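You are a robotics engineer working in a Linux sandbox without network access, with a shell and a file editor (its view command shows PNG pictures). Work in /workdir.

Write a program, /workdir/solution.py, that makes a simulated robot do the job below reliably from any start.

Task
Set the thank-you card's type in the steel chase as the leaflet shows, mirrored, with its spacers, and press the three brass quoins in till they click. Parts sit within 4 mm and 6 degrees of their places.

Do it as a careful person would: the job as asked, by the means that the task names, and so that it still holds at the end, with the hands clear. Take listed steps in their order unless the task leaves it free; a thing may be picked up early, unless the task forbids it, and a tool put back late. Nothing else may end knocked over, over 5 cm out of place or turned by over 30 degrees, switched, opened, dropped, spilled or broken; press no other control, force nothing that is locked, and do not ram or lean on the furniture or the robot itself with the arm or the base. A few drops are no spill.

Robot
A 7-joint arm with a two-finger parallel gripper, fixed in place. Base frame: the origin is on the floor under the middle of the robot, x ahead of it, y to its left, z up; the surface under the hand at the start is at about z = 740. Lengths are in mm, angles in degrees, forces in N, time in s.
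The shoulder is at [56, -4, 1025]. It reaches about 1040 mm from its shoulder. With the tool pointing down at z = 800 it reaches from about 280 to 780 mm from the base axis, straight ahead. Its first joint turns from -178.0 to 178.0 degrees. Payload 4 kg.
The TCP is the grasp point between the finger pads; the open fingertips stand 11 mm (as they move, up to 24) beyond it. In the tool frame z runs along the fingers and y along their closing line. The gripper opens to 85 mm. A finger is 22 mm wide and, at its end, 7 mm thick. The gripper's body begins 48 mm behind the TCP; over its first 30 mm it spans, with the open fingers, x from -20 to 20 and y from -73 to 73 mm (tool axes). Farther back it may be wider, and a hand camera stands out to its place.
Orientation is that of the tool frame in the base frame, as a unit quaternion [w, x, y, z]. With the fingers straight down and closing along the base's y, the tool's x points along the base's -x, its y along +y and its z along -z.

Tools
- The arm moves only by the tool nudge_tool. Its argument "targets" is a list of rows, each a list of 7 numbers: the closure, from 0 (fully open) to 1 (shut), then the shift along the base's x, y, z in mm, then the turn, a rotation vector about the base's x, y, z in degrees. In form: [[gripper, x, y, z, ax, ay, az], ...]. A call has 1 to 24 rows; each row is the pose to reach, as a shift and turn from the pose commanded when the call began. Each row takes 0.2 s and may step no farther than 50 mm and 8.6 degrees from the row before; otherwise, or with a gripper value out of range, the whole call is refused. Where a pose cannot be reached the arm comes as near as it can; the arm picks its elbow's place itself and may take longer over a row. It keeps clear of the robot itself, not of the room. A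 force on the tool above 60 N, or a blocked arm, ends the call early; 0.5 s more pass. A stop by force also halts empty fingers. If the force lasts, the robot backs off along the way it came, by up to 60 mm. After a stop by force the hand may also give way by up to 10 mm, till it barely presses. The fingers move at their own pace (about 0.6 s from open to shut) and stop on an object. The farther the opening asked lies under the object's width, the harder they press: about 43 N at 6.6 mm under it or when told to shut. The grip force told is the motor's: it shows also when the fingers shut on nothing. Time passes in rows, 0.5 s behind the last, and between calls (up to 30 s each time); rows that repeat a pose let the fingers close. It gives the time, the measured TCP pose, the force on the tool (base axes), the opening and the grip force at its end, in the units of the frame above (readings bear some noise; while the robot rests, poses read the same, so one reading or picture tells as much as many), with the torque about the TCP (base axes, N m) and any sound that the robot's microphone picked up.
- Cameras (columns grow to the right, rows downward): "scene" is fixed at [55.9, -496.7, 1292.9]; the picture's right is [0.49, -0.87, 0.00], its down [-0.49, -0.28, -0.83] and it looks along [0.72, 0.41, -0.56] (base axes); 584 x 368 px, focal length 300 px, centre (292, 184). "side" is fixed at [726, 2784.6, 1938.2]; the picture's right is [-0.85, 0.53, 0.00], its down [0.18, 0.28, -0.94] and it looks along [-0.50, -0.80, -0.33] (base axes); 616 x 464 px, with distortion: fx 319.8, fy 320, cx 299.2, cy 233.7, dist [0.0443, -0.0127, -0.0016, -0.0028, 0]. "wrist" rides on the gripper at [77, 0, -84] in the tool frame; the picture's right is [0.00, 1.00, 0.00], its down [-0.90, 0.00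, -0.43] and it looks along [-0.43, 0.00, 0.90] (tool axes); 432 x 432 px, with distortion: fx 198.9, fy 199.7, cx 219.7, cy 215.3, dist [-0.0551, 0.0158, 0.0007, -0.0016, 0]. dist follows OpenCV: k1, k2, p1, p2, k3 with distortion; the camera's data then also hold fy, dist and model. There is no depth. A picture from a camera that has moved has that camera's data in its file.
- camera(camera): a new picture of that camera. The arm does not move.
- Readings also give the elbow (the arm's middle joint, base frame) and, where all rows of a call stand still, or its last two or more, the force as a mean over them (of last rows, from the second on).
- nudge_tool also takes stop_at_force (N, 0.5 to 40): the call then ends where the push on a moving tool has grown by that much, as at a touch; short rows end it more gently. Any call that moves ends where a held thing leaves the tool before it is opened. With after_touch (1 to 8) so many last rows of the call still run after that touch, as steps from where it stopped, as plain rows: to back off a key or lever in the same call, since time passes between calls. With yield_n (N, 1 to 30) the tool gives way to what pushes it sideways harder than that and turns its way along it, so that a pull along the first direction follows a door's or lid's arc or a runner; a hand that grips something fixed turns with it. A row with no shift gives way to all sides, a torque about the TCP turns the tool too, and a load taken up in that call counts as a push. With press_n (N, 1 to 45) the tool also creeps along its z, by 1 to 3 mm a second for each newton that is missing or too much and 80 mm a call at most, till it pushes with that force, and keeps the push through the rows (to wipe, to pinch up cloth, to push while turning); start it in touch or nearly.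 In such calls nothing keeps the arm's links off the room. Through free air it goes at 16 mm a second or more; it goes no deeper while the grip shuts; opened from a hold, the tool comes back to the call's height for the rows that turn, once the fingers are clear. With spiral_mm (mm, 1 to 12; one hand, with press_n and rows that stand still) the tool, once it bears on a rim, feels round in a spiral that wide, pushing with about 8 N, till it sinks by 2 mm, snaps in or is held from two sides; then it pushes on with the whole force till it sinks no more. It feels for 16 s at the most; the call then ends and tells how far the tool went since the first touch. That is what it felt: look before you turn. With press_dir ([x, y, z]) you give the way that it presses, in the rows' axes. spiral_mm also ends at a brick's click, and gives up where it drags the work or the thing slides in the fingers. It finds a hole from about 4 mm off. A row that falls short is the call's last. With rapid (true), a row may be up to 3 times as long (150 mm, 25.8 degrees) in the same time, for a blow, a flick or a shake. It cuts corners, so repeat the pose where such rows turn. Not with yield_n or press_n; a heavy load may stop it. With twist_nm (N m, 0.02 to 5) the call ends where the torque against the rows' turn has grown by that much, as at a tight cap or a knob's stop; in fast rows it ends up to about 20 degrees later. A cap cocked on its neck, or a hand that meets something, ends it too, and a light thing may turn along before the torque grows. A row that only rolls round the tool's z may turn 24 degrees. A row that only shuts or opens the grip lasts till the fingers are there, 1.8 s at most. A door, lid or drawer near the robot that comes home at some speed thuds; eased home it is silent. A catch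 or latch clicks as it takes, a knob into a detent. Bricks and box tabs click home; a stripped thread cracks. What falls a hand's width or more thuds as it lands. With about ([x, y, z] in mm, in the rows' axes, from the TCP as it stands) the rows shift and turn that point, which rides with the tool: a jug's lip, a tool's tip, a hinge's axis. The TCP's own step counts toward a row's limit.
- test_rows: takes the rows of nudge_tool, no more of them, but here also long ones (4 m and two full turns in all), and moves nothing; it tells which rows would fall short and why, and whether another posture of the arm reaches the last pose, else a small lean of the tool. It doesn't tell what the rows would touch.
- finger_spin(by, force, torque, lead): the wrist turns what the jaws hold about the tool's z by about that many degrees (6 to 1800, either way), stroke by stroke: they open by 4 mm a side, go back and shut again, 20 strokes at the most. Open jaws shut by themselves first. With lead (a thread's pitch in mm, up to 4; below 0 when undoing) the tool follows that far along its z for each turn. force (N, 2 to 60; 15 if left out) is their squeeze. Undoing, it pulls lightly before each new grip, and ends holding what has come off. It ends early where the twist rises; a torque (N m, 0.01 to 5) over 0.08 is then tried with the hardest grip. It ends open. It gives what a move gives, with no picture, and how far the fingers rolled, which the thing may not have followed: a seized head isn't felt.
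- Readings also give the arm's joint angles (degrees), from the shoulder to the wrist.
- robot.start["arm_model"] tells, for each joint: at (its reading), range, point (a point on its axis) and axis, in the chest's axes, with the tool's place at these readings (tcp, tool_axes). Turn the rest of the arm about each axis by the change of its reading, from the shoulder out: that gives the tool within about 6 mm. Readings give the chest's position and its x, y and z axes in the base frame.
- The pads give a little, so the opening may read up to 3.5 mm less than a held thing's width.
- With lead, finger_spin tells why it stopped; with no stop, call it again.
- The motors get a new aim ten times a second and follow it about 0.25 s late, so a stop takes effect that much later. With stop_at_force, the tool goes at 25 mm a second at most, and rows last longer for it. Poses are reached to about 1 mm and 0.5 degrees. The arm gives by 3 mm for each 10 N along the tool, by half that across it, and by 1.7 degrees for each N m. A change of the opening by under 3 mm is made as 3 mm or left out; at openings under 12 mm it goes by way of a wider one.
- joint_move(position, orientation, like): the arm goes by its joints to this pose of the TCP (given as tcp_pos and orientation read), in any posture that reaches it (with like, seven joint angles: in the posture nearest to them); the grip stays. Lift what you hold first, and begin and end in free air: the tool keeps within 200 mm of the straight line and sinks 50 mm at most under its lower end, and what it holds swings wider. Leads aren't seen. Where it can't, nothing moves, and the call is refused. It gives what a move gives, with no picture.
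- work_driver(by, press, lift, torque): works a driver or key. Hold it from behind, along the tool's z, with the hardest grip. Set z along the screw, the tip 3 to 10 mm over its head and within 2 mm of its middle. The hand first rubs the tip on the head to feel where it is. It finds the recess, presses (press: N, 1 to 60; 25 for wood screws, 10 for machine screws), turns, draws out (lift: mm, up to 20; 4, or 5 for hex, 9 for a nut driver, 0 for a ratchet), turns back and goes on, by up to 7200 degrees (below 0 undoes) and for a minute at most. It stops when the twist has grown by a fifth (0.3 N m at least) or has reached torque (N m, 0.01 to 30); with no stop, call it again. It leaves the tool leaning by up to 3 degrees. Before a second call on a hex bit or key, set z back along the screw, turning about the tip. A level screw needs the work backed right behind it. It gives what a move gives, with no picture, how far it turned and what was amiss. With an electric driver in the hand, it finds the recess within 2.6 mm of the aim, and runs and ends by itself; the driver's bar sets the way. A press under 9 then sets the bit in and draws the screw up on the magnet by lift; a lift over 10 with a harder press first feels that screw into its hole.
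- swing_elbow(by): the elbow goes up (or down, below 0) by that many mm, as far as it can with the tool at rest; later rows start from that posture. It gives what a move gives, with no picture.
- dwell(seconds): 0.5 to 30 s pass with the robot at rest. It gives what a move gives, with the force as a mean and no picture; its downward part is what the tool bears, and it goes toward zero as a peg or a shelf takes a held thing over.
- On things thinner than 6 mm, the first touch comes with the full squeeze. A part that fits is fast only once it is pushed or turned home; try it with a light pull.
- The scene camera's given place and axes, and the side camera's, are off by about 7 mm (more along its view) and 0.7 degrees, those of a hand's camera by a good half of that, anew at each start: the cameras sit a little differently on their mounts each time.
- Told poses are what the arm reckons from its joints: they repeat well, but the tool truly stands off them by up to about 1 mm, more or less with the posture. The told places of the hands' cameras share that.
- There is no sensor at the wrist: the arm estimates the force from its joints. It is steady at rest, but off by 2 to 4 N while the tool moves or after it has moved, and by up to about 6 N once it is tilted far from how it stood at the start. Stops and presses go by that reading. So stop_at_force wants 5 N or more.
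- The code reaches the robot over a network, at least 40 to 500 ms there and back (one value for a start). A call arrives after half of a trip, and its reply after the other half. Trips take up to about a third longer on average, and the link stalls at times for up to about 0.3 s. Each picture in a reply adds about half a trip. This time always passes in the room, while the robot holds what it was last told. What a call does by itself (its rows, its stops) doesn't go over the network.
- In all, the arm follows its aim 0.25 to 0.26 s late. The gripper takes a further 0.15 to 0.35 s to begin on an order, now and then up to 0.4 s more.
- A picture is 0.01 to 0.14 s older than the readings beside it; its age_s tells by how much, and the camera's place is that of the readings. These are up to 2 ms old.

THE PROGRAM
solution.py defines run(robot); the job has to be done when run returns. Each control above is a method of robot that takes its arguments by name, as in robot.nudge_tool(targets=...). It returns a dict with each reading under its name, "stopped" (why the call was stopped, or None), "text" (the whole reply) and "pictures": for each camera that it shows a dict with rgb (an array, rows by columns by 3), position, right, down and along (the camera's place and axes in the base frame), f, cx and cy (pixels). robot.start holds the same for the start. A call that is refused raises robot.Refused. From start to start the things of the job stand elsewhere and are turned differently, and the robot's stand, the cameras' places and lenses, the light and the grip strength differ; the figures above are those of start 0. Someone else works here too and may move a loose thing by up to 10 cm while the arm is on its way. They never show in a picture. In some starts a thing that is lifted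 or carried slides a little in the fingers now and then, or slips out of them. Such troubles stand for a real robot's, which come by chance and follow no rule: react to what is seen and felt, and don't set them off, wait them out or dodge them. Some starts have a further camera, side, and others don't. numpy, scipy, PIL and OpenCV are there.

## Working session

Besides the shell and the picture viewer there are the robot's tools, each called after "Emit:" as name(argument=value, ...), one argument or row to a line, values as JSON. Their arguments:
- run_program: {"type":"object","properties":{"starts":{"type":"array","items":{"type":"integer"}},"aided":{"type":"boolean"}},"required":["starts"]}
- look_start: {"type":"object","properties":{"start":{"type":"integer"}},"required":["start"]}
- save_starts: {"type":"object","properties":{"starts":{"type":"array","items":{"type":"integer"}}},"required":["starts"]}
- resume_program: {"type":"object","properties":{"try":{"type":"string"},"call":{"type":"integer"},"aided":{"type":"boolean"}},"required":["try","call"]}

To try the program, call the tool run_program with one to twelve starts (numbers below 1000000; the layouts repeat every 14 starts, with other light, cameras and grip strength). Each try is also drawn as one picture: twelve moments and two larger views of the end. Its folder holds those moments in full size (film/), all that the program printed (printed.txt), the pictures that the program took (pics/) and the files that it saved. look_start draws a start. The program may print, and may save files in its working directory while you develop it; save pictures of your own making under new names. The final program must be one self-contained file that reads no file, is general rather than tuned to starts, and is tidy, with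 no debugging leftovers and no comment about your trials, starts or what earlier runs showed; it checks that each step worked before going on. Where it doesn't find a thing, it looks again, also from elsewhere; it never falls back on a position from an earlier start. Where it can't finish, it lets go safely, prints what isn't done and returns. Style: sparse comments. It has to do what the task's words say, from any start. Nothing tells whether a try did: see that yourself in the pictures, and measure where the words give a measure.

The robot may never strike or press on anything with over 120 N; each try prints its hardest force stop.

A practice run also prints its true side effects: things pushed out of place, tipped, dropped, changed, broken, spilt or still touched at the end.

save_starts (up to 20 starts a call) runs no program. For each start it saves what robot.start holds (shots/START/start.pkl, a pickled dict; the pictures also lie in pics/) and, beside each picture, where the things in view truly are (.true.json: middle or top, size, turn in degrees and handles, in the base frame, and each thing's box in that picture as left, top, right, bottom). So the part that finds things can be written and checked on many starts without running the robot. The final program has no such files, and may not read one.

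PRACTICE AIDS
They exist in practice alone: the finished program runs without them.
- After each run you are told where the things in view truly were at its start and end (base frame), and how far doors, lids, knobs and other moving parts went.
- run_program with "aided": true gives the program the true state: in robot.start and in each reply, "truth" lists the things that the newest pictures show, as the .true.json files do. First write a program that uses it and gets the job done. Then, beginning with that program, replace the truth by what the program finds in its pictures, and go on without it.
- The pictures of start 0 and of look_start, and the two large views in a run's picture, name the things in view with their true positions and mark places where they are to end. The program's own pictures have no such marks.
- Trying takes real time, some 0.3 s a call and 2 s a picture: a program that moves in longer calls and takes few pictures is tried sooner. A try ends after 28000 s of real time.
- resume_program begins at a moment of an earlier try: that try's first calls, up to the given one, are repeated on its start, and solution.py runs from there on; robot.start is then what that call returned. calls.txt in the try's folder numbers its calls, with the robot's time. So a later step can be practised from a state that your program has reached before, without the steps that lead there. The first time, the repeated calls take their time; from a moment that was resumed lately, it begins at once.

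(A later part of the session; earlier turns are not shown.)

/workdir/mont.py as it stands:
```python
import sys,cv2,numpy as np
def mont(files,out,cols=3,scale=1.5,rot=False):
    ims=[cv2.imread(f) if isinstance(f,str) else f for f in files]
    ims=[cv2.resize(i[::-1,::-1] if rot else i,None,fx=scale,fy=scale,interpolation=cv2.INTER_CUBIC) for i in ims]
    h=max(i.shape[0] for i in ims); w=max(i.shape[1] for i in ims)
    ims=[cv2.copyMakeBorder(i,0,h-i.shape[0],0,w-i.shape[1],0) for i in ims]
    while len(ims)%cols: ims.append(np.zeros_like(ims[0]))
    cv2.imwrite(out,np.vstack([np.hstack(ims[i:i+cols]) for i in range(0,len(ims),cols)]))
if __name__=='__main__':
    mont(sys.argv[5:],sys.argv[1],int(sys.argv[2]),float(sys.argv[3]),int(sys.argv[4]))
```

```bash
cd /workdir && P=runs/026_start39/pics; python3 mont.py /tmp/m.png 4 1 0 $P/516_wrist.png $P/521_wrist.png $P/523_wrist.png $P/525_wrist.png $P/527_wrist.png $P/530_wrist.png $P/532_wrist.png $P/534_wrist.png; cat src/d_bench.py
```

```text
# ---------------------------------------------------------------- what is known of the table

TABLE = 740.0


class Bench:
    def __init__(self):
        self.table = TABLE
        self.chase = self.mat = None
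        self.loose = []     # parts on the mat, or in the chase but not in their places
        self.placed = {}    # slot: part
        self.spots = []     # blobs that no known part explains
        self.refuted = []   # sightings that a closer look or the fingers did not bear out

    def local(self, pose):
        return inverse(self.chase) @ pose

    def to_chase(self, points):
        return gap_to_box(apply(inverse(self.chase), points), OUTER)

    def in_pocket(self, points):
        return depth_in_pocket(apply(inverse(self.chase), points))

    def levels(self, point):
        """The heights on which a part may lie near a point."""
        return self.table + np.array([0, FLOOR, RIM, TYPE_TOP] if self.to_chase(point) < 20 else [0])

    @property
    def parts(self):
        return [*self.loose, *self.placed.values()]

    def top_at(self, points):
        """The height of what is known to be at some places, or close beside them."""
        tops = [self.table + RIM * (self.to_chase(points) < 4) - (RIM - FLOOR) * (self.in_pocket(points) > 4)]
        tops += [part.top * (part.gap_to(points) < 4) for part in self.parts]
        return np.where(self.mat.holds(points), np.max(tops, 0), self.table + 100)

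    def could_rest(self, part):
        """Whether something is there to bear a part at its height."""
        tops = [*self.levels(part.at), *(p.top for p in self.parts if p.gap_to(part.at) < 15)]
        return self.table - 4 < part.corners[:, 2].min() < max(tops) + 7

    def missing(self, kind):
        return sum(s.kind is kind for s in FORM) - sum(p.kind is kind for p in self.parts)

    def move_chase(self, pose):
        """Whatever lies in the chase goes with it."""
        by = pose @ inverse(self.chase)
        if np.abs(apply(by, self.chase[:3, 3]) - self.chase[:3, 3]).max() > 2 or abs(yaw_of(by)) > 1:
            self.loose = [p.moved(by) if self.to_chase(p.at) < 0 else p for p in self.loose]
            self.mat.discount([Part(CHASE, pose)])
        self.placed = {slot: p.moved(by) for slot, p in self.placed.items()}
        self.chase = pose

    def replace(self, old, new):
        self.loose = [p for p in self.loose if p is not old] + ([new] if new else [])

    def doubt(self, part):
        """The part may no longer be where it was."""
        self.replace(part, None)
        self.spots.append(np.array([*part.at[:2], self.table + 15]))

    def tidy_spots(self):
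        self.spots = [s for s in self.spots if all(p.gap_to(s) > 14 for p in self.loose)]

    def take_stock(self, view, in_chase=False):
        """Brings the loose parts and the spots up to date."""
        self.mat.add(view)
        found, spots = find_parts(view, self.table, lambda p: self.mat.holds(p) & (self.to_chase(p) > 6), self.loose)
        if in_chase:
            cover = view.cover(self.placed.values())
            inner = find_parts(view, self.table + FLOOR, lambda p: (self.to_chase(p) < 12) & view.sees(p, cover),
                               self.loose, on_mat=False)
            inner = [p for p in inner[0] if self.in_pocket(p.corners).min() > -2.5], inner[1]
            found, spots = found + inner[0], spots + inner[1]

        # A tilted part can look flat from one side: first try to shift it anyway, then look for its true attitude.
        for part in list(found):
            doubts = sum(p.kind is part.kind and apart(p.at, part.at) < 8 for p in self.refuted)
            part.askew = doubts > 1
            if doubts > 2:
                found.remove(part)
                spots.append(part.at)

        def gone(point):
            pixels = view.project(point + grid([-4, 0, 4], [-4, 0, 4], [0]))
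            bare = view.read("warm", pixels) < 0.05 if self.to_chase(point) < 0 else is_mat(view, pixels)
            return np.linalg.norm(point - view.eye) < 400 and (view.read("clear", pixels) > 0).all() and bare.all()

        def merit(part):
            return part.score - part.distance / 2000

        self.loose = [p for p in self.loose if not (gone(p.at) and gone(p.at + 0.3 * (p.corners[0] - p.at)))]
        for part in found:
            rivals = [p for p in self.loose if p.gap_to(part.at) < 5 or part.gap_to(p.at) < 5]
            if part.distance < 260 or all(merit(p) < merit(part) for p in rivals):
                self.loose = [p for p in self.loose if p not in rivals] + [part]
                twins = [p for p in self.loose if p.kind is part.kind and p is not part]
                if self.missing(part.kind) < 0 and twins and part.distance < 300:
                    self.doubt(max(twins, key=lambda p: p.distance))
        self.spots = [s for s in self.spots if not gone(s) and all(apart(s, new) > 15 for new in spots)] + spots
        self.tidy_spots()
        self.mat.discount(found)

    def to_tall(self, points):
        return self.mat.read(self.mat.to_tall, points[points[:, 2] < self.table + 280]).min(initial=100)

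    def room(self, points, but=None):
        """The least horizontal gap between points and whatever stands as high as they do."""
        z, to_chase = points[:, 2], self.to_chase(points)
        if (z < self.table + 1 + FLOOR * (to_chase < 0)).any():
            return -np.inf
        gaps = [self.to_tall(points)]
        low = z < self.table + 60
        if not low.any():
            return gaps[0]
        points, z, to_chase = points[low], z[low], to_chase[low]
        gaps.append(np.maximum(to_chase, self.in_pocket(points))[z < self.table + RIM + 1].min(initial=100))
        middle = points.mean(0)
        for part in self.parts:
            if part is not but and apart(part.at, middle) < 260:
                gaps.append(part.gap_to(points[z < part.top + 1]).min(initial=100))
        for spot in self.spots:
            if but is None or but.gap_to(spot) > 30:
                gaps.append(np.linalg.norm(points[z < self.table + 25, :2] - spot[:2], axis=1).min(initial=120) - 20)
        return min(gaps)

    def passing_cost(self, pose, held):
        """Routes keep away from the tall things, and carry a part over bare mat rather than over others."""
        if self.mat is None:
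            return max(0.0, np.hypot(*pose[:2, 3]) - 680) / 20
        cost = max(0.0, 30 - self.to_tall(apply(pose, hand_shape(OPEN)))) / 2
        if held:
            corners = held.moved(pose).corners
            points = np.array([corners[:4].mean(0), corners.mean(0), corners[4:].mean(0)])
            cost += 1.5 * (self.to_chase(points).min() < 15) + 3 * (self.mat.read(self.mat.inside, points).min() < 30)
            cost += 6 * any(p.gap_to(points).min() < 25 for p in self.placed.values())
            cost += 1.5 * any(p.gap_to(points).min() < 25 for p in self.loose)
        return cost
```

View /tmp/m.png

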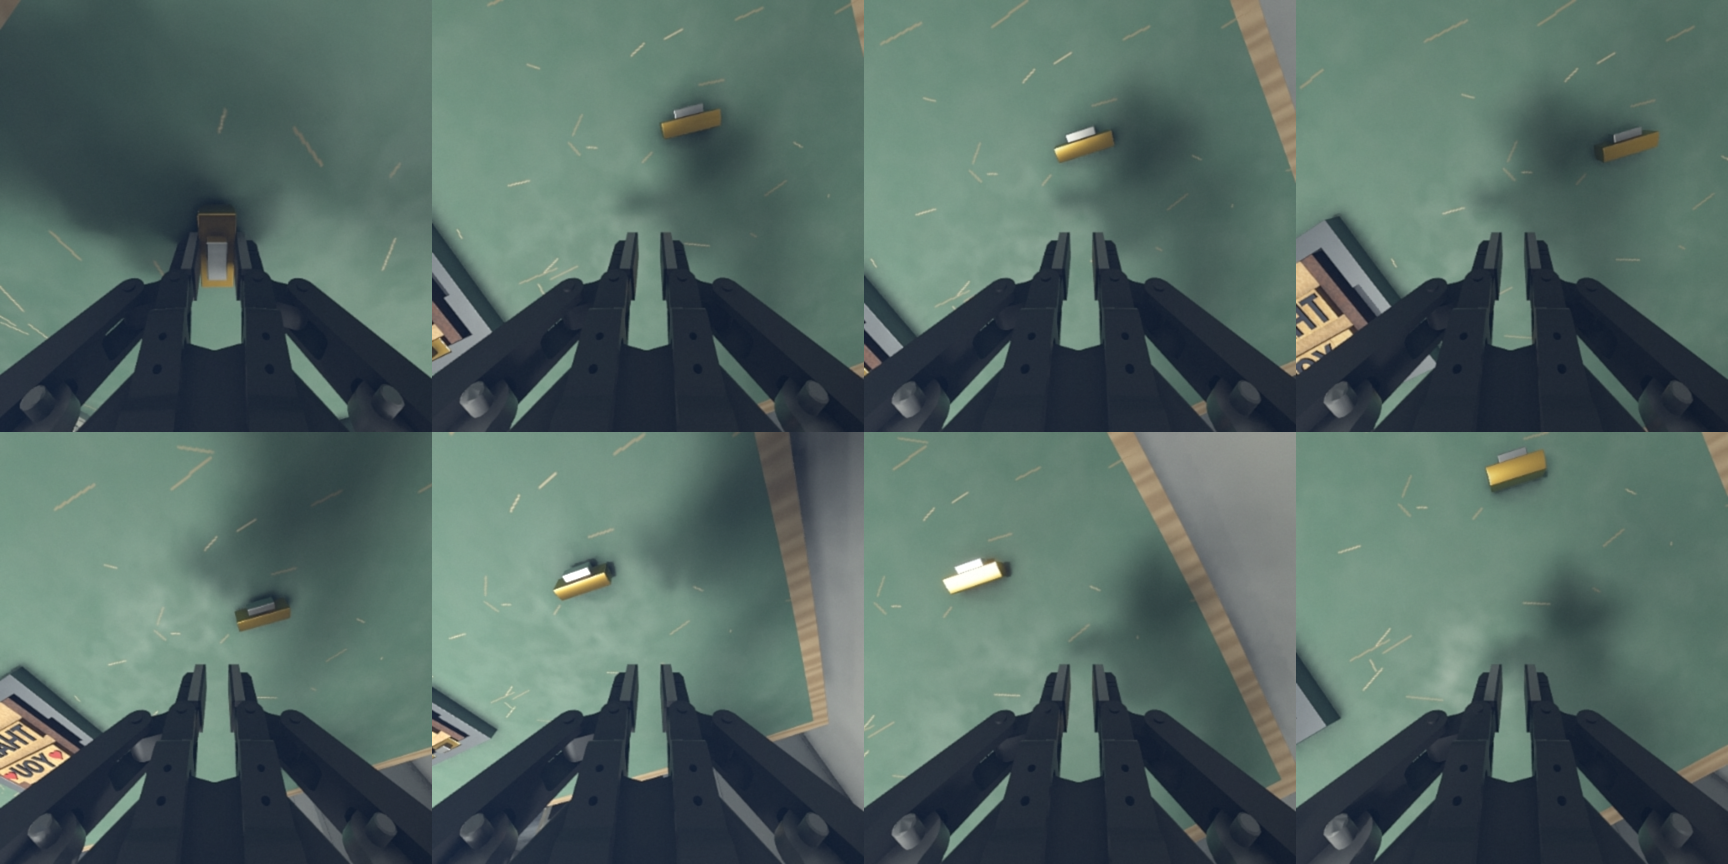

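```bash
cd /workdir && cat src/a_model.py
```

```text
"""Sets the thank-you card's type in the chase and locks it with the three quoins.

Lengths are in mm, angles in degrees. A part's frame has its origin under its middle and z up.
The chase's frame has x to the right and y up as in the leaflet's view from above.
"""
import time
from contextlib import suppress
from dataclasses import dataclass
from functools import cached_property, lru_cache
from itertools import combinations, product

import cv2
import numpy as np
from scipy.optimize import least_squares
from scipy.spatial.transform import Rotation

UP = np.array([0.0, 0.0, 1.0])


def turn(axis, degrees):
    return Rotation.from_euler(axis, degrees, degrees=True).as_matrix()


def wrap(angle, period=360):
    return (angle + period / 2) % period - period / 2


def along(heading):
    return np.array([np.cos(np.radians(heading)), np.sin(np.radians(heading)), 0.0])


def frame(origin=(0, 0, 0), rotation=None):
    m = np.eye(4)
    m[:3, 3] = origin
    if rotation is not None:
        m[:3, :3] = rotation
    return m


def flat(x, y, z, yaw):
    return frame((x, y, z), turn("z", yaw))


def apply(m, points):
    return np.asarray(points, float) @ m[:3, :3].T + m[:3, 3]


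def inverse(m):
    return np.linalg.inv(m)


def yaw_of(m):
    return np.degrees(np.arctan2(m[1, 0], m[0, 0]))


def shifted(pose, shift):
    return frame(pose[:3, 3] + shift, pose[:3, :3])


def apart(a, b):
    """The distance of two points, seen from above."""
    return float(np.hypot(*(a[:2] - b[:2])))


def grid(xs, ys, zs):
    return np.stack(np.meshgrid(xs, ys, zs, indexing="ij"), -1).reshape(-1, 3).astype(float)


# ---------------------------------------------------------------- the parts and the form

def rectangle(length, width):
    return turned([(length / 2, -width / 2), (length / 2, width / 2)])


def arc(x, y, radius, start, end):
    return [(x + radius * np.cos(a), y + radius * np.sin(a)) for a in np.radians(np.linspace(start, end, 7))]


def mirrored(half):
    return half + [(-x, y) for x, y in half[::-1]]


def turned(half):
    return half + [(-x, -y) for x, y in half]


@dataclass(frozen=True, eq=False)
class Kind:
    name: str
    family: str
    stuff: str
    size: tuple
    period: int = 180   # the part looks the same after this turn
    marks: tuple = ()   # outline of the glyph or knob, then of its hole
    mark_height: float = 0.0

    @property
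    def height(self):
        return max(self.size[2], self.mark_height)


def type_block(name, width, period, *marks):
    return Kind(name, "type", "pale wood", (width, 42.0, 22.0), period, marks, 23.0)


TYPE = {kind.name: kind for kind in (
    type_block("T", 27, 360, mirrored([(3.5, -17.5), (3.5, 11), (11.3, 11), (11.3, 17.5)])),
    type_block("H", 32, 180, turned([(6.6, -3.2), (6.6, -17.5), (13.6, -17.5), (13.6, 17.5), (6.6, 17.5), (6.6, 3.2)])),
    type_block("A", 33, 360, mirrored([(5.9, -10.2), (8.1, -17.5), (14.7, -17.5), (4, 17.5)]),
               [(3.7, -3.7), (0, 8), (-3.7, -3.7)]),
    type_block("N", 30, 180, turned([(6, 3.2), (6, -17.5), (12.8, -17.5), (12.8, 17.5), (5.4, 17.5)])),
    type_block("K", 28, 360, [(5, -17.5), (12, -17.5), (12, 17.5), (5, 17.5), (5, 6.5), (-3.5, 17.5), (-12, 17.5),
                              (-1.3, 3.3), (-11.8, -17.5), (-4.2, -17.5), (3.4, -3.2), (5, -5.3)]),
    type_block("Y", 32, 360, mirrored([(3.5, -17.5), (3.5, -2.7), (14.4, 17.5), (7, 17.5), (0.1, 5.3)])),
    type_block("O", 31, 180, turned(arc(0, 4.4, 13.1, 0, 180)), turned(arc(0, 4.4, 6.4, 0, 180))),
    type_block("U", 29, 360, arc(0, -5.1, 12.4, 180, 360) + [(12.4, 17.5), (5.4, 17.5)]
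               + arc(0, -5.2, 5.4, 360, 180) + [(-5.4, 17.5), (-12.4, 17.5)]),
    type_block("heart", 29, 360, mirrored([(0.1, -10.3), (7.7, -3), (11.6, 2), (12, 6), (10, 9.4), (6.5, 10.9),
                                           (3, 10), (0.1, 7.4)])),
)}
WIDE_DARK = Kind("wide dark spacer", "spacer", "dark wood", (166.0, 25.0, 15.0))
NARROW_DARK = Kind("narrow dark spacer", "spacer", "dark wood", (166.0, 17.0, 15.0))
WIDE_PALE = Kind("wide pale spacer", "spacer", "pale wood", (151.0, 34.0, 15.0))
NARROW_PALE = Kind("narrow pale spacer", "spacer", "pale wood", (151.0, 17.0, 15.0))
KNOB = (28.0, 12.0)
QUOIN = Kind("quoin", "quoin", "brass", (56.0, 22.0, 15.0), 180, (rectangle(*KNOB),), 23.0)
SPACERS = (WIDE_DARK, NARROW_DARK, WIDE_PALE, NARROW_PALE)

FLOOR, RIM, TYPE_TOP = 4.0, 19.0, 27.0
OUTER = (126.8, 106.6)
CHASE = Kind("chase", "chase", "steel", (2 * OUTER[0], 2 * OUTER[1], RIM + 2))
LEFT, RIGHT, TOP, BOTTOM = -104.8, 103.0, 84.7, -82.6
NOTCH_DEPTH, NOTCH_HALF = 8.6, 28.5
FOOT_NOTCHES, SIDE_NOTCH = (-44.0, 36.2), 1.05
POCKET = ([(LEFT, TOP), (LEFT, BOTTOM)]
          + [(x + s * NOTCH_HALF, BOTTOM - d * NOTCH_DEPTH) for x in FOOT_NOTCHES
             for s, d in ((-1, 0), (-1, 1), (1, 1), (1, 0))]
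          + [(RIGHT, BOTTOM)]
          + [(RIGHT + d * NOTCH_DEPTH, SIDE_NOTCH + s * NOTCH_HALF) for s, d in ((-1, 0), (-1, 1), (1, 1), (1, 0))]
          + [(RIGHT, TOP)])
HOLLOWS = ([(LEFT, RIGHT, BOTTOM, TOP), (0, RIGHT + NOTCH_DEPTH, SIDE_NOTCH - NOTCH_HALF, SIDE_NOTCH + NOTCH_HALF)]
           + [(x - NOTCH_HALF, x + NOTCH_HALF, BOTTOM - NOTCH_DEPTH, 0) for x in FOOT_NOTCHES])


def gap_to_box(points, half):
    """Horizontal distance from a rectangle round the origin, below 0 inside."""
    q = np.abs(points[..., :2]) - half
    return np.linalg.norm(np.maximum(q, 0), axis=-1) + np.minimum(q.max(-1), 0)


def depth_in_pocket(points):
    """How far points in the chase's frame lie inside its walls."""
    return np.max([-gap_to_box(points[..., :2] - [(a + b) / 2, (c + d) / 2], [(b - a) / 2, (d - c) / 2])
                   for a, b, c, d in HOLLOWS], 0)


@dataclass(eq=False)
class Slot:
    kind: Kind
    x: float
    y: float
    yaw: float = 0.0
    beside_type: bool = False   # a finger has to fit between this spacer and the taller type

    @property
    def pose(self):
        return flat(self.x, self.y, FLOOR, self.yaw)

    @property
    def outward(self):
        """From the type towards the quoins, across this part."""
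        return along(self.yaw - 90)

    def error(self, pose):
        """A pose in the chase as a shift and a turn from this place."""
        return pose[:3, 3] - self.pose[:3, 3], wrap(yaw_of(pose) - self.yaw, self.kind.period)


def line_of_type(names, y):
    """A line is given as it prints, and is set from right to left."""
    slots, x = [], -79.5
    for name in names[::-1]:
        width = TYPE[name].size[0] + 0.2
        slots.append(Slot(TYPE[name], x + width / 2, y))
        x += width
    return slots


FORM = ([Slot(WIDE_DARK, -92.1, 1.05, 90), Slot(WIDE_PALE, -4.0, 67.5)]
        + line_of_type("THANK", 29.3)
        + [Slot(NARROW_PALE, -4.0, -0.4, beside_type=True)]
        + line_of_type(["heart", "Y", "O", "U", "heart"], -30.1)
        + [Slot(NARROW_PALE, -4.0, -59.8, beside_type=True), Slot(NARROW_DARK, 80.3, 1.05, 90, beside_type=True)]
        + [Slot(QUOIN, x, -79.9) for x in FOOT_NOTCHES] + [Slot(QUOIN, 100.3, SIDE_NOTCH, 90)])


@dataclass(eq=False)
class Part:
    kind: Kind
    pose: np.ndarray
    score: float = 0.0
    distance: float = 0.0   # from the camera that saw it
    askew: bool = False     # not known to stand upright on the mat or the chase's floor

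    @cached_property
    def corners(self):
        length, width, height = self.kind.size
        return apply(self.pose, grid([-length / 2, length / 2], [-width / 2, width / 2], [0, height]))

    @cached_property
    def at(self):
        return self.corners.mean(0)

    @property
    def tilt(self):
        return np.degrees(np.arccos(np.clip(self.pose[2, 2], -1, 1)))

    @property
    def top(self):
        return max(self.corners[:, 2].max(), apply(self.pose, self.kind.height * UP)[2])

    @cached_property
    def box(self):
        """The part as it lies, on whichever face: a level frame under its middle, and its extents there."""
        x, y, _ = self.pose[:3, int(abs(self.pose[2, 0]) > 0.7)]
        base = flat(*self.at[:2], self.corners[:, 2].min(), np.degrees(np.arctan2(y, x)))
        return base, np.ptp(apply(inverse(base), self.corners), axis=0)

    def gap_to(self, points):
        base, size = self.box
        return gap_to_box((points - base[:3, 3]) @ base[:3, :3], size[:2] / 2)

    def moved(self, by):
        return Part(self.kind, by @ self.pose, self.score, self.distance, self.askew)


def on_its_side(spacer):
    _, width, height = spacer.kind.size
    return Part(spacer.kind, spacer.pose @ frame((0, height / 2, width / 2), turn("x", 90)), askew=True)
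```

```bash
cd /workdir && sed -n 1,340p src/b_vision.py
```

```text
# ---------------------------------------------------------------- seeing

DEBUG = {}  #dev
CAMERA_AT = np.array([76.85, 0.0, -85.4])
CAMERA_AXES = (turn("y", -25.48) @ turn("z", 90)).T   # rows: the picture's right, down and ahead in the tool frame


def fingertip(opening):
    """How far the fingertips stand beyond the TCP."""
    return float(np.interp(opening, [0, 17, 30, 42, 53, 64, 75, 85], [23.7, 23.9, 23.2, 22.1, 20.3, 17.9, 14.7, 10.8]))


class View:
    """A wrist picture. Colour ratios against the green mat tell things apart; plain mixes locate their edges."""

    def __init__(self, picture, opening, mount):
        self.picture = picture
        r, g, b = cv2.split(cv2.GaussianBlur(picture["rgb"].astype(np.float32), (0, 0), 0.6))
        total = r + g + b + 30
        red, yellow = (r - g) / total, (g - b) / total
        mat = (red < -0.035) & (yellow > -0.005) & (yellow < 0.08) & (total > 200)
        red0, yellow0 = (np.median(red[mat]), np.median(yellow[mat])) if mat.sum() > 2000 else (-0.075, 0.025)
        red, yellow = red - np.float32(red0), yellow - np.float32(yellow0)
        self.channel = {"red": red, "yellow": yellow, "warm": red + yellow / 2}
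        mixes = {"light": 0.3 * total, "pale wood": r - b / 2, "dark wood": r - g, "brass": r - b,
                 "not red": 1.5 * g - 0.45 * r - 0.6 * b}
        self.channel.update({name: mix / np.median(total[:250]) for name, mix in mixes.items()})
        self.remount(mount)
        self.clear = self.not_hidden_by_hand(opening, mount)

    def not_hidden_by_hand(self, opening, mount):
        clear = np.ones(self.picture["rgb"].shape[:2], np.uint8)
        y, z = opening / 2, fingertip(opening)
        finger = 11, [(y, z), (y + 7, z), (y + 14, z - 12), (y, z - 38), (y + 14, z - 38)]
        links = 16, [(y - 1, z - 36), (y + 25, z - 36), (y + 60, z - 55), (5, -55), (90, -55)]
        for half, outline in (finger, links):
            for side in (-1, 1):
                corners = np.array([(x, side * v, w) for x in (-half, half) for v, w in outline])
                pixels = self.pixel((corners - CAMERA_AT) @ CAMERA_AXES.T - mount[:3])
                cv2.fillConvexPoly(clear, cv2.convexHull(np.int32(pixels.round())), 0)
        clear[int(0.8 * len(clear)):] = 0
        margin = 9 if mount.any() else 17
        clear = cv2.erode(clear, np.ones((margin, margin), np.uint8))
        clear[:3], clear[:, :3], clear[:, -3:] = 0, 0, 0
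        return clear

    def cover(self, parts, margin=2):
        """A mask of the pixels that these parts take up."""
        mask = np.zeros_like(self.clear)
        for part in parts:
            x, y = np.array(part.kind.size[:2]) / 2 + margin
            corners = apply(part.pose, grid([-x, x], [-y, y], [-margin, part.kind.height]))
            cv2.fillConvexPoly(mask, cv2.convexHull(np.int32(self.project(corners).round())), 1)
        return mask

    def hide(self, part):
        self.clear &= 1 - self.cover([part], 3)

    def placement(self, mount):
        p = self.picture
        axes = np.array([p["right"], p["down"], p["along"]])
        return p["position"] + mount[:3] @ axes, Rotation.from_rotvec(mount[3:], degrees=True).as_matrix() @ axes

    def remount(self, mount):
        self.eye, self.axes = self.placement(mount)

    def pixel(self, local):
        p = self.picture
        depth = np.maximum(local[..., 2], 1)
        x, y = np.clip(local[..., 0] / depth, -2, 2), np.clip(local[..., 1] / depth, -2, 2)
        k1, k2, p1, p2, k3 = p.get("dist", np.zeros(5))
        r2 = x * x + y * y
        radial = 1 + r2 * (k1 + r2 * (k2 + r2 * k3))
        u = x * radial + 2 * p1 * x * y + p2 * (r2 + 2 * x * x)
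        v = y * radial + 2 * p2 * x * y + p1 * (r2 + 2 * y * y)
        return np.stack([p["f"] * u + p["cx"], p.get("fy", p["f"]) * v + p["cy"]], -1)

    def project(self, points, mount=None):
        eye, axes = (self.eye, self.axes) if mount is None else self.placement(mount)
        return self.pixel((points - eye) @ axes.T)

    def read(self, name, pixels):
        uv = pixels.astype(np.float32).reshape(len(pixels), -1, 2)
        image, how = (self.clear, cv2.INTER_NEAREST) if name == "clear" else (self.channel[name], cv2.INTER_LINEAR)
        return cv2.remap(image, uv[..., 0], uv[..., 1], how).reshape(pixels.shape[:-1])

    def sees(self, points, cover=None):
        uv = np.clip(np.int32(self.project(points).round()), 0, np.array(self.clear.shape[::-1]) - 1)
        return (self.clear if cover is None else self.clear & (1 - cover))[uv[..., 1], uv[..., 0]] > 0

    def pixel_size(self, point):
        return np.linalg.norm(point - self.eye) / self.picture["f"]

    def plan(self, xs, ys, z):
        """Pixels of a level grid (rows along y), and which of them are in sight."""
        points = grid(xs, ys, [z]).reshape(len(xs), len(ys), 3).transpose(1, 0, 2)
        pixels = self.project(points)
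        steep = np.linalg.norm(points[..., :2] - self.eye[:2], axis=-1) < 1.6 * (self.eye[2] - z)
        return pixels, (self.read("clear", pixels) > 0) & steep

    def match(self, edges, pose, name, reach):
        """Looks across each edge point for the steepest fall of a channel."""
        points = apply(pose, edges[:, :3])
        at = self.project(points)
        tangent = self.project(points + edges[:, 3:6] @ pose[:3, :3].T) - at
        tangent /= np.linalg.norm(tangent, axis=1, keepdims=True) + 1e-9
        normal = tangent[:, ::-1] * [1, -1]
        normal *= np.sign(((self.project(points + edges[:, 6:9] @ pose[:3, :3].T) - at) * normal).sum(1))[:, None]
        steps = np.arange(-reach - 1.5, reach + 1.6, 0.5)
        line = at[:, None] + steps[:, None] * normal[:, None]
        profile = sum(self.read(name, line + k * tangent[:, None]) for k in (-1, 0, 1)) / 3
        fall = (profile[:, :-4] + profile[:, 1:-3] - profile[:, 3:-1] - profile[:, 4:]) / 2
        steps = steps[2:-2]
        best = 1 + np.argmax(fall[:, 1:-1] * (1 - 0.3 * (steps[1:-1] / reach) ** 2), 1)
        a, b, c = (fall[np.arange(len(at)), best + k] for k in (-1, 0, 1))
        offset = steps[best] + 0.5 * np.clip((a - c) / np.minimum(2 * (a - 2 * b + c), -1e-9), -1, 1)
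        seen = self.read("clear", at) > 0
        return Match(self, edges[:, :3], at + offset[:, None] * normal, normal, offset, seen, seen & (b > 0.014))


@dataclass
class Match:
    view: View
    points: np.ndarray
    pixels: np.ndarray
    normals: np.ndarray
    offsets: np.ndarray
    seen: np.ndarray
    found: np.ndarray

    def errors(self, pose, mount=None):
        k = self.found
        return ((self.view.project(apply(pose, self.points[k]), mount) - self.pixels[k]) * self.normals[k]).sum(1)

    def hits(self, tolerance=1.2):
        return self.found & (np.abs(self.offsets) < tolerance)


def edge_points(a, b, normal, step):
    """Rows of point, tangent and the direction in which the channel falls."""
    length = np.linalg.norm(b - a)
    tangent = (b - a) / length
    margin = min(2.0, length / 2)
    spots = np.linspace(margin, length - margin, max(1, int(round((length - 2 * margin) / step)) + 1))
    return np.hstack([a + spots[:, None] * tangent, np.tile([*tangent, *normal], (len(spots), 1))])


def polygon_edges(outline, z, step, outward=True):
    corners = np.array([(x, y, z) for x, y in outline], float)
    sign = np.sign(cv2.contourArea(np.float32(corners[:, :2]), True)) * (1 if outward else -1)
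    return np.vstack([edge_points(a, b, sign * np.cross(b - a, UP) / np.linalg.norm(b - a), step)
                      for a, b in zip(corners, np.roll(corners, -1, 0)) if np.linalg.norm(b - a) > 2.5])


@lru_cache(None)
def face_edges(kind):
    length, width, height = kind.size
    corners = np.array([(x, y, height) for x, y in rectangle(length, width)])
    return np.vstack([edge_points(a, b, np.cross(b - a, UP) / np.linalg.norm(b - a), 2 + np.linalg.norm(b - a) / 50)
                      for a, b in zip(corners, np.roll(corners, -1, 0))])


@lru_cache(None)
def mark_edges(kind):
    return np.vstack([polygon_edges(m, kind.mark_height, 2.5, i > 0) for i, m in enumerate(kind.marks)])


def mark_channel(kind):
    return "not red" if kind.name == "heart" else kind.stuff


def fit(match_all, pose_of, start, reaches, prior):
    """Alternates between finding edges and moving the model onto them."""
    values = np.array(start, float)
    for reach in reaches:
        matches = match_all(pose_of(values), reach)
        for _ in range(3):
            def errors(v):
                pose = pose_of(v)
                return np.concatenate([m.errors(pose) for m in matches])
            e = errors(values)
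            if len(e) < 8:
                return values
            slope = np.stack([(errors(values + d) - e) / 0.05 for d in 0.05 * np.eye(len(values))], 1)
            weighted = slope.T / (1 + (3 * e / reach) ** 2)
            values -= np.linalg.solve(weighted @ slope + np.diag(prior), weighted @ e + prior * (values - start))
    return values


def side_shows(view, pose, edges, height):
    """Whether the wall under each edge of a top face is in sight."""
    to_eye = apply(inverse(pose), view.eye) - edges[:, :3]
    return height * (to_eye * edges[:, 6:]).sum(1) * view.picture["f"] / (to_eye ** 2).sum(1) > 1


def match_face(view, kind, pose, reach):
    edges = face_edges(kind)
    shaded = side_shows(view, pose, edges, kind.size[2]) & (kind.stuff == "dark wood")
    plain = "dark wood" if kind.stuff == "dark wood" else "pale wood"
    return [view.match(edges[k], pose, name, reach) for k, name in ((~shaded, plain), (shaded, "light")) if k.any()]


def match_part(view, kind, pose, reach, outline=True):
    matches = match_face(view, kind, pose, reach) if outline or kind.family != "type" else []
    if kind.marks:
        edges = mark_edges(kind).copy()
        if kind.family == "type":
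            # A glyph's flank is as dark as its face, so towards the camera it ends at its foot.
            edges[((apply(inverse(pose), view.eye) - edges[:, :3]) * edges[:, 6:]).sum(1) < 0, 2] = kind.size[2]
        matches.append(view.match(edges, pose, mark_channel(kind), reach))
    return matches


def fit_flat(view, kind, pose, reaches=(3, 2, 1.5), outline=True):
    def pose_of(v):
        return pose @ flat(v[0], v[1], 0, v[2])
    return pose_of(fit(lambda p, reach: match_part(view, kind, p, reach, outline), pose_of, np.zeros(3), reaches,
                       np.full(3, 0.02)))


def draw(polygons, half, step, yaw=0.0):
    """Polygons as a soft mask on a square grid round the origin (rows along y)."""
    n = 2 * int(half / step) + 1
    image = np.zeros((4 * n, 4 * n), np.float32)
    for i, polygon in enumerate(polygons):
        corners = np.array(polygon) @ turn("z", yaw)[:2, :2].T * 4 / step + 2 * n - 0.5
        cv2.fillPoly(image, [np.int32(corners.round())], float(i == 0))
    return cv2.resize(image, (n, n), interpolation=cv2.INTER_AREA)


def mark_likeness(view, kind, pose):
    length, width, height = kind.size
    points = grid(np.arange(1 - length / 2, length / 2 - 0.5), np.arange(1 - width / 2, width / 2 - 0.5), [height])
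    to_eye = apply(inverse(pose), view.eye) - points
    on_mark = np.float32(points + to_eye / to_eye[:, 2:] * (kind.mark_height - height) + 40)
    mark = cv2.GaussianBlur(draw(kind.marks, 40, 1.0), (0, 0), 0.4 + 0.8 * view.pixel_size(pose[:3, 3]))
    wanted = cv2.remap(mark, on_mark[:, :1], on_mark[:, 1:2], cv2.INTER_LINEAR).ravel()
    pixels = view.project(apply(pose, points))
    seen = view.read("clear", pixels) > 0
    if seen.mean() < 0.3:
        return 0.0
    values = view.read("yellow" if kind is QUOIN else mark_channel(kind), pixels)[seen]
    if values.std() < 0.008 or wanted[seen].std() < 0.05:
        return 0.0
    return -float(np.corrcoef(values, wanted[seen])[0, 1])


def wood_share(view, kind, pose, any_wood=False):
    """How much of a spacer's face has its colour. In shadow, pale wood comes close to dark."""
    length, width, height = kind.size
    points = grid(np.linspace(-0.5, 0.5, 30) * (length - 8), np.linspace(-0.5, 0.5, 4) * (width - 8), [height])
    pixels = view.project(apply(pose, points))
    pixels = pixels[view.read("clear", pixels) > 0]
    if len(pixels) < 20:
        return 0.0
    yellow = np.median(view.read("yellow", pixels))
    fits = np.interp(yellow, [0, 0.018, 0.035], [0, 1, 1] if kind.stuff == "pale wood" else [1, 1, 0])
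    return float(max(fits, any_wood) * (view.read("warm", pixels) > 0.07).mean())


def outline_support(view, kind, pose):
    """The share of the face's outline that is in sight, and how much of that shows as an edge; the ends count extra."""
    matches = match_face(view, kind, pose, 2)
    tolerance = max(1.0, 0.9 / view.pixel_size(pose[:3, 3]))
    hits, seen, x = (np.concatenate(c) for c in zip(*[(m.hits(tolerance), m.seen, m.points[:, 0]) for m in matches]))
    support = hits.sum() / max(1, seen.sum())
    if kind.family == "spacer":
        ends = [seen & (side * x > kind.size[0] / 2 - 0.1) for side in (-1, 1)]
        ends = [hits[end].mean() for end in ends if end.sum() > 2]
        support = 0.65 * support + 0.35 * (np.mean(ends) if ends else 0)
    return seen.mean(), support


def judge(view, kind, pose):
    """From 0 to 1: how well the picture bears out this part lying free at this pose."""
    seen, support = outline_support(view, kind, pose)
    if seen < 0.7:
        return 0.0
    if kind.marks:
        return mark_likeness(view, kind, pose) * min(1.0, 0.4 + 0.75 * support)
    return wood_share(view, kind, pose) * support


def refit(view, part, reaches=(7, 4, 2, 1.5)):
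    """A known part as this view shows it, or None if it is not about where it was. Glare may hide its colour."""
    kind = part.kind
    poses = [fit_flat(view, kind, part.pose @ flat(0, 0, 0, a), reaches) for a in range(0, kind.period, 180)]
    likeness, pose = max(((mark_likeness(view, kind, p) if kind.family == "type" else 1, p) for p in poses),
                         key=lambda trial: trial[0])
    seen, support = outline_support(view, kind, pose)
    log("   refit", kind.name, apply(inverse(part.pose), pose[:3, 3])[:2], yaw_of(inverse(part.pose) @ pose), seen, support, likeness)  #dev
    return Part(kind, pose, 1.0) if seen > 0.5 and support > 0.7 and likeness > 0.55 else None


def edge_support(view, kind, pose, direction):
    """How much of the face's edge towards a direction shows as an edge."""
    matches = match_face(view, kind, pose, 2)
    hits, seen, points = (np.concatenate(c) for c in zip(*[(m.hits(), m.seen, m.points) for m in matches]))
    reach = points @ np.round(direction @ pose[:3, :3])
    edge = seen & (reach > reach.max() - 0.1)
    return hits[edge].mean() if edge.sum() > 2 else 0.0


def amid_mat(view, part):
    length, width, _ = part.kind.size
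    ring = polygon_edges(rectangle(length + 16, width + 16), 0, 5)[:, :3]
    pixels = np.array([view.project(apply(part.pose, ring + z * UP)) for z in (0, part.kind.height)])
    seen = (view.read("clear", pixels) > 0).all(0)
    return seen.any() and is_mat(view, pixels).any(0)[seen].mean() > 0.55


@lru_cache(4096)
def template(kind, yaw, step, lean):
    """The part's face from above and the area to compare; lean is how far its raised mark appears shifted."""
    length, width = kind.size[:2]
    half = np.hypot(length + 9, width + 9) / 2
    face = draw([rectangle(length, width)], half, step, yaw)
    if kind.marks:
        shift = turn("z", -yaw)[:2, :2] @ lean
        face *= 1 - draw([np.array(m) + shift for m in kind.marks], half, step, yaw)
    area = draw([rectangle(length + 9, width + 9)], half, step, yaw) > 0.5
    return cv2.GaussianBlur(face, (0, 0), 0.7), np.uint8(area)


def guess(view, kind, centre, span, yaws, base):
    """The best correlation with the part within span of centre, and the pose there."""
    step, top = 1.5 if kind.marks else 2.0, base + kind.size[2]
    knob = (kind.height - kind.size[2]) * (kind is QUOIN)
    lean = tuple(np.round((centre - view.eye[:2]) * knob / (view.eye[2] - top)))
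    n = len(template(kind, 0, step, lean)[0]) // 2
    xs, ys = (c + step * np.arange(-n - int(s / step), n + int(s / step) + 1) for c, s in zip(centre, span))
    pixels, seen = view.plan(xs, ys, top)
    image = view.read(mark_channel(kind), pixels)
    image[~seen] = image.mean()
    best = (-np.inf, flat(*centre, base, 0))
    for yaw in yaws:
        face, area = template(kind, int(yaw) % kind.period, step, lean)
        answer = np.nan_to_num(cv2.matchTemplate(image, face, cv2.TM_CCOEFF_NORMED, mask=area), posinf=0, neginf=0)
        _, value, _, (i, j) = cv2.minMaxLoc(answer)
        if value > best[0]:
```

```bash
cd /workdir && sed -n 340,660p src/b_vision.py
```

```text
        if value > best[0]:
            best = (value, flat(xs[i + n], ys[j + n], base, yaw))
    return best


def sighted(view, kind, pose):
    pose = fit_flat(view, kind, pose)
    return Part(kind, pose, judge(view, kind, pose), np.linalg.norm(view.eye - pose[:3, 3]))


def identify(view, spots, base):
    """The part that best explains a blob, given as the x and y of its cells."""
    _, sides, angle = cv2.minAreaRect(np.float32(spots))
    long, short = max(sides), min(sides)
    angle += 90 * (sides[1] > sides[0])
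    middle, span = (spots.min(0) + spots.max(0)) / 2, np.ptp(spots, axis=0) / 2
    trials = []
    if long > 90:
        yaws = 2 * round(angle / 2) + np.arange(-4, 5, 2) if short < 48 else np.arange(0, 180, 4)
        trials += [(k, guess(view, k, middle, span, yaws, base)[1]) for k in SPACERS]
    if long <= 90 or short > 30 or long > 185:
        small = [(k, *guess(view, k, middle, np.maximum(span - 8, 10), range(0, k.period, 10), base))
                 for k in (*TYPE.values(), QUOIN)]
        trials += [(k, pose) for k, _, pose in sorted(small, key=lambda s: -s[1])[:3]]
    return max((sighted(view, kind, pose) for kind, pose in trials), key=lambda p: p.score)


def find_parts(view, base, allowed, known, on_mat=True):
    """The upright parts that a view shows at one height, and the middles of the blobs that it leaves unexplained."""
    step = 2.0
    reach = 1.6 * (view.eye[2] - base)
    xs, ys = (np.arange(c - reach, c + reach, step) for c in view.eye[:2])
    pixels, seen = view.plan(xs, ys, base + 15)
    cells = np.stack([*np.meshgrid(xs, ys), np.full(seen.shape, base + 15)], -1)
    mask = np.uint8(seen & (view.read("red", pixels) > 0.055 if on_mat else view.read("warm", pixels) > 0.07))
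    disc = cv2.getStructuringElement(cv2.MORPH_ELLIPSE, (5, 5))
    mask = cv2.morphologyEx(cv2.morphologyEx(mask, cv2.MORPH_OPEN, np.ones((2, 2), np.uint8)), cv2.MORPH_CLOSE, disc)
    behind = view.eye + (cells - view.eye) * (view.eye[2] - base) / (view.eye[2] - base - 15)
    mask[mask > 0] = allowed(cells[mask > 0]) & allowed(behind[mask > 0])
    parts, unexplained = [], []
    for _ in range(3):
        mask = cv2.morphologyEx(mask, cv2.MORPH_OPEN, disc)
        count, labels = cv2.connectedComponents(mask)
        for label in range(1, count):
            blob = labels == label
            spots = cells[blob]
            mask[blob] = 0
            if not 400 < len(spots) * step ** 2 < 20000:
                continue
            again = [sighted(view, p.kind, p.pose) for p in known if p.score > 0.85 and p.gap_to(spots.mean(0)) < 0]
            part = again[0] if again and again[0].score > 0.85 else identify(view, spots[:, :2], base)
            if part.score > 0.77 and (not on_mat or amid_mat(view, part)) and all(p.gap_to(part.at) > 3 for p in parts):
                parts.append(part)
                mask[blob] = part.gap_to(spots) > 6
            elif not parts or min(p.gap_to(spots.mean(0)) for p in parts) > 15:
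                unexplained.append(spots.mean(0))
    return parts, unexplained


SIGHTINGS = np.array([along(a)[:2] for a in range(0, 360, 10)])


def silhouette(view, spot, known):
    """How far the blob at a spot reaches in each of the SIGHTINGS, and in which of them nothing hides its edge."""
    blocked = view.cover(known) | (1 - view.clear)
    mask = np.uint8(view.channel["warm"] > 0.07) & (1 - blocked)
    mask = cv2.morphologyEx(mask, cv2.MORPH_OPEN, np.ones((3, 3), np.uint8))
    _, labels = cv2.connectedComponents(cv2.dilate(mask, np.ones((3, 3), np.uint8)))
    near = cv2.circle(np.zeros_like(mask), np.int32(view.project(spot)).tolist(), 28, 1, -1) & mask
    if near.sum() < 80:
        return None
    pixels = np.argwhere((labels == np.bincount(labels[near > 0]).argmax()) & (mask > 0))[:, ::-1]
    reach = pixels @ SIGHTINGS.T
    u, v = pixels[reach.argmax(0)].T
    return view, pixels, reach.max(0), cv2.dilate(blocked, np.ones((7, 7), np.uint8))[v, u] == 0


def mark_contrast(view, kind, pose):
    """How much the glyph or knob stands out from its face, or None where that face is turned away."""
    length, width, height = kind.size
    to_eye = apply(inverse(pose), view.eye) - height * UP
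    points = grid(np.arange(2 - length / 2, length / 2 - 1.5), np.arange(2 - width / 2, width / 2 - 1.5), [height])
    if to_eye[2] < 0.25 * np.linalg.norm(to_eye) or view.sees(apply(pose, points)).mean() < 0.8:
        return None
    on_mark = draw(kind.marks, 40, 1.0)[np.int32(points[:, 1] + 40.5), np.int32(points[:, 0] + 40.5)] > 0.9
    yellow = view.read("yellow", view.project(apply(pose, points)))
    return 1 - yellow[on_mark].mean() / max(0.03, np.percentile(yellow[~on_mark], 75))


def fit_box(shapes, kind, start, level):
    """The misfit and the pose of a box whose corners reach as far as the silhouettes do, allowing for blur."""
    centred = frame(-kind.size[2] / 2 * UP)
    corners = Part(kind, centred).corners

    def pose_of(v):
        z, ax, ay = (0, 0, 0) if level else v[4:]
        swing = Rotation.from_rotvec([ax, ay, v[2]], degrees=True).as_matrix()
        return frame(start[:3, 3] + [v[0], v[1], z], swing @ start[:3, :3])

    def errors(v):
        points = apply(pose_of(v), corners)
        beyond = [((view.project(points) @ SIGHTINGS.T).max(0) + v[3] - reach, free) for view, _, reach, free in shapes]
        return np.concatenate([np.where(free, e, np.minimum(e, e / 20)) for e, free in beyond] + [[6 * (v[3] + 0.6)]])

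    result = least_squares(errors, np.zeros(4 if level else 7), loss="soft_l1", max_nfev=25)
    return np.abs(result.fun).mean(), pose_of(result.x) @ centred


def locate(views, spot, kinds, known, levels):
    """A part in any attitude. Lying flat on one of the levels is likelier than leaning on something."""
    shapes = [shape for view in views if (shape := silhouette(view, spot, known))]
    if len(shapes) < 2:
        return None
    middle = least_squares(lambda p: np.concatenate([v.project(p) - px.mean(0) for v, px, _, _ in shapes]), spot).x
    fits = []
    for kind, attitude, yaw in product(kinds, (np.eye(3), turn("x", 90), turn("y", 90)), range(0, 180, 45)):
        height = np.abs(attitude[2]) @ kind.size
        for level in (*levels, None) if height < 100 else ():
            start = frame(middle if level is None else [*middle[:2], level + height / 2], turn("z", yaw) @ attitude)
            misfit, pose = fit_box(shapes, kind, start, level is not None)
            fits.append((misfit if level else 0.1 + 1.2 * misfit, kind, pose))
    misfit, kind, pose = min(fits, key=lambda f: f[0])
    log("   locate", len(shapes), kind.name, misfit)  #dev
    return facing(views, kind, pose) if misfit < 2 else None


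def facing(views, kind, pose):
    """Of the ways in which a part fills a box, the one that shows its glyph or knob where the views do."""
    middle = frame(kind.size[2] / 2 * UP)
    poses = [pose @ middle @ frame(rotation=turn("x", a) @ turn("z", b)) @ inverse(middle)
             for a in (0, 180) for b in (0, 180)]

    def credit(pose):
        contrasts = [c for view in views if kind.marks and (c := mark_contrast(view, kind, pose)) is not None]
        log("   contrast", pose[:3, 2], contrasts or "")  #dev
        return max(contrasts, default=0.35) + 0.01 * pose[2, 2]

    return Part(kind, max(poses, key=credit), askew=True)


def relief(views, xs, ys, zs):
    """How well the views agree that wood or brass lies at each height (first axis) over each place."""
    layers = []
    for z in zs:
        total = squares = count = warm = 0
        for view in views:
            pixels, seen = view.plan(xs, ys, z)
            grain = np.log(view.read("light", pixels) + 0.01)
            grain -= cv2.GaussianBlur(grain, (0, 0), 2)
            grain *= seen / np.sqrt(cv2.blur(grain * grain, (5, 5)) + 1e-5)
            total, squares, count = total + grain, squares + grain * grain, count + seen
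            warm = warm + seen * cv2.dilate(np.uint8(view.read("warm", pixels) > 0.07), np.ones((7, 7), np.uint8))
        agreement = cv2.blur((total * total - squares) / np.maximum(count * (count - 1), 4), (5, 5))
        layers.append(agreement * (warm >= count))
    return np.array(layers)


def locate_on_top(views, spot, kinds, known_top):
    """A part lying on others, which colour does not tell from them: its face stands above the known heights."""
    step, span = 1.5, np.arange(-165, 165, 1.5)
    xs, ys = spot[0] + span, spot[1] + span
    cells = np.stack([*np.meshgrid(xs, ys), np.zeros((len(ys), len(xs)))], -1)
    known = known_top(cells)
    zs = known.min() + np.arange(10, 78, step)
    volume = relief(views, xs, ys, zs)
    above = zs[:, None, None] > known + 4
    quality, height = (volume * above).max(0), zs[(volume * above).argmax(0)]
    smooth = np.abs(height - cv2.medianBlur(np.float32(height), 5)) < 2
    raised = np.float32(np.clip(15 * (quality - np.maximum((volume * ~above).max(0), 0.13)), 0, 1) * smooth)
    DEBUG.update(raised=raised, height=height, quality=quality, known=known)  #dev
    best = (0, None)
    for kind, attitude in product(kinds, (np.eye(3), turn("x", 90), turn("y", 90))):
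        length, width, depth = np.abs(attitude) @ kind.size
        for yaw in range(0, 180, 3 if length > 100 else 6) if depth < 45 else ():
            face = draw([rectangle(length + 3, width + 3)], length / 2 + 20, step, yaw)
            answer = cv2.filter2D(raised - 0.35, -1, face, borderType=cv2.BORDER_CONSTANT)
            _, value, _, (i, j) = cv2.minMaxLoc(answer)
            if value > best[0] and value > 0.15 * face.sum():
                best = (value, (kind, attitude, flat(xs[i], ys[j], 0, yaw)))
    if best[1] is None:
        return None
    kind, attitude, footprint = best[1]
    length, width, depth = np.abs(attitude) @ kind.size
    local = apply(inverse(footprint), cells)
    on_face = (gap_to_box(local, (length / 2, width / 2)) < 0) & (raised > 0.5)
    (x, y, _), z = local[on_face].T, height[on_face]
    top, *slopes = least_squares(lambda v: np.append(v[0] + v[1] * x + v[2] * y - z, 20 * v[1:]), [np.median(z), 0, 0],
                                 loss="cauchy", f_scale=1.5).x
    lean = Rotation.from_rotvec(np.arctan([slopes[1], -slopes[0], 0])).as_matrix()
    pose = footprint @ frame(top * UP, lean) @ frame(-depth / 2 * UP, attitude) @ frame(-kind.size[2] / 2 * UP)
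    log("   on top", kind.name, length, width, footprint[:2, 3], yaw_of(footprint), top, slopes)  #dev
    return facing(views, kind, pose)


CHASE_OUTLINE = polygon_edges(rectangle(2 * OUTER[0], 2 * OUTER[1]), RIM, 5)
CHASE_POCKET = polygon_edges(POCKET, RIM, 4, outward=False)


def match_chase(view, pose, reach, filled=()):
    """The outline against the mat, and the pocket's rim where its dark wall shows."""
    eye = apply(inverse(pose), view.eye)
    outline = CHASE_OUTLINE[~side_shows(view, pose, CHASE_OUTLINE, RIM)]
    bare = ((eye - CHASE_POCKET[:, :3]) * CHASE_POCKET[:, 6:]).sum(1) > 0.12 * eye[2]
    for slot in filled:
        bare &= Part(slot.kind, slot.pose).gap_to(CHASE_POCKET[:, :3]) > 8
    matches = [view.match(outline, pose, "red", reach)]
    if bare.any():
        matches.append(view.match(CHASE_POCKET[bare], pose, "light", reach))
    return matches


def share_found(matches):
    return sum(m.hits().sum() for m in matches) / max(30, sum(m.seen.sum() for m in matches))


def fit_chase(view, pose, filled, reaches=(4, 2, 1.5), trust=6.0):
    def pose_of(v):
        return pose @ flat(v[0], v[1], 0, v[2])
    pose = pose_of(fit(lambda p, reach: match_chase(view, p, reach, filled), pose_of, np.zeros(3), reaches,
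                       np.full(3, trust)))
    return pose, share_found(match_chase(view, pose, 2, filled))


def is_mat(view, pixels):
    return (view.read("red", pixels) < 0.028) & (view.read("yellow", pixels) > -0.035)


def search_chase(views, table):
    """The pose, but for a half turn, at which a steel frame lies within mat."""
    step = 4.0
    xs, ys = np.arange(120, 1000, step), np.arange(-800, 800, step)
    votes, count = np.zeros((2, len(ys), len(xs)), np.float32), 0
    for view in views:
        pixels, seen = view.plan(xs, ys, table + RIM)
        red, yellow = view.read("red", pixels), view.read("yellow", pixels)
        votes += seen * np.array([(red > 0.028) & (red < 0.1) & (yellow < -0.02), is_mat(view, pixels)])
        count = count + seen
    steel, mat = np.float32(votes / np.maximum(count, 1))
    best = (-np.inf, None)
    for yaw in range(0, 180, 3):
        outer = draw([rectangle(2 * OUTER[0], 2 * OUTER[1])], 190, step, yaw)
        walls = outer - draw([rectangle(2 * OUTER[0] - 36, 2 * OUTER[1] - 36)], 190, step, yaw)
        ring = draw([rectangle(2 * OUTER[0] + 36, 2 * OUTER[1] + 36)], 190, step, yaw) - outer
        answer = (cv2.matchTemplate(steel - mat, walls / walls.sum(), cv2.TM_CCORR)
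                  + cv2.matchTemplate(mat - steel, ring / ring.sum(), cv2.TM_CCORR))
        _, value, _, (i, j) = cv2.minMaxLoc(answer)
        if value > best[0]:
            best = (value, flat(xs[i + len(ring) // 2], ys[j + len(ring) // 2], table, yaw))
    return best[1] if best[0] > 0.8 else None


def calibrate(views, chase, mount, table=None, reaches=(9, 6, 3, 2, 1.5)):
    """Finds how the camera sits on its mount, and the chase, from views of the empty chase."""
    values = np.array([*chase[:3, 3], yaw_of(chase), *mount])
    expected = np.array([0, 0, chase[2, 3] if table is None else table, 0, 0, 0, 0, 0, 0, 0])
    weights = np.array([0, 0, 0.3 if table is None else 100, 0, 0.3, 0.3, 0.3, 2, 2, 2])
    for reach in (*reaches, None):
        for view in views:
            view.remount(values[4:])
        matches = [m for view in views for m in match_chase(view, flat(*values[:4]), reach or 2)]
        if reach:
            def errors(v):
                return np.concatenate([m.errors(flat(*v[:4]), v[4:]) for m in matches])
            def weighted(v, w=1 / np.hypot(1, 3 * errors(values) / reach)):
                return np.concatenate([w * errors(v), weights * (v - expected)])
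            values = least_squares(weighted, values, x_scale="jac").x
    return flat(*values[:4]), values[4:], share_found(matches)


class Mat:
    """A map of the cutting mat. Whatever wide area at the back never shows as mat counts as something tall."""
    STEP = 4.0
    XS, YS = np.arange(60, 1240, STEP), np.arange(-960, 960, STEP)
    CELLS = grid(XS, YS, [0]).reshape(len(XS), -1, 3).transpose(1, 0, 2)

    def __init__(self, views, table):
        self.table = table
        self.free = np.zeros(self.CELLS.shape[:2], bool)
        for view in views:
            self.add(view)
        _, labels, stats, _ = cv2.connectedComponentsWithStats(np.uint8(self.free))
        self.free = labels == 1 + np.argmax(stats[1:, cv2.CC_STAT_AREA])
        hull = cv2.convexHull(cv2.findNonZero(np.uint8(self.free)))
        self.inside = self.depth(cv2.fillConvexPoly(np.zeros(labels.shape, np.uint8), hull, 1))
        x, y, _, rows = cv2.boundingRect(hull)
        self.back = np.zeros_like(self.free)
        self.back[y:y + rows, x + int(250 / self.STEP):] = True
        self.to_tall = None

    def add(self, view):
        pixels, seen = view.plan(self.XS, self.YS, self.table)
        bare = np.uint8(seen & is_mat(view, pixels))
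        self.free |= cv2.morphologyEx(bare, cv2.MORPH_OPEN, np.ones((3, 3), np.uint8)) > 0

    def depth(self, mask):
        return cv2.distanceTransform(np.uint8(mask), cv2.DIST_L2, 5) * self.STEP

    def discount(self, low_things):
        for thing in low_things:
            near = np.abs(self.CELLS - thing.at)[..., :2].max(-1) < max(thing.kind.size)
            self.free[near] |= thing.gap_to(self.CELLS[near]) < 8
        tall = cv2.morphologyEx(np.uint8(~self.free & self.back), cv2.MORPH_OPEN,
                                cv2.getStructuringElement(cv2.MORPH_ELLIPSE, (13, 13)))
        self.to_tall = self.depth(1 - tall) - self.depth(tall)

    def read(self, layer, points):
        i, j = (np.clip(np.int32((points[..., k] - axis[0]) / self.STEP + 0.5), 0, len(axis) - 1)
                for k, axis in enumerate((self.XS, self.YS)))
        return layer[j, i]

    def holds(self, points):
        return (self.read(self.inside, points) > 8) & (self.read(self.to_tall, points) > -35)
```

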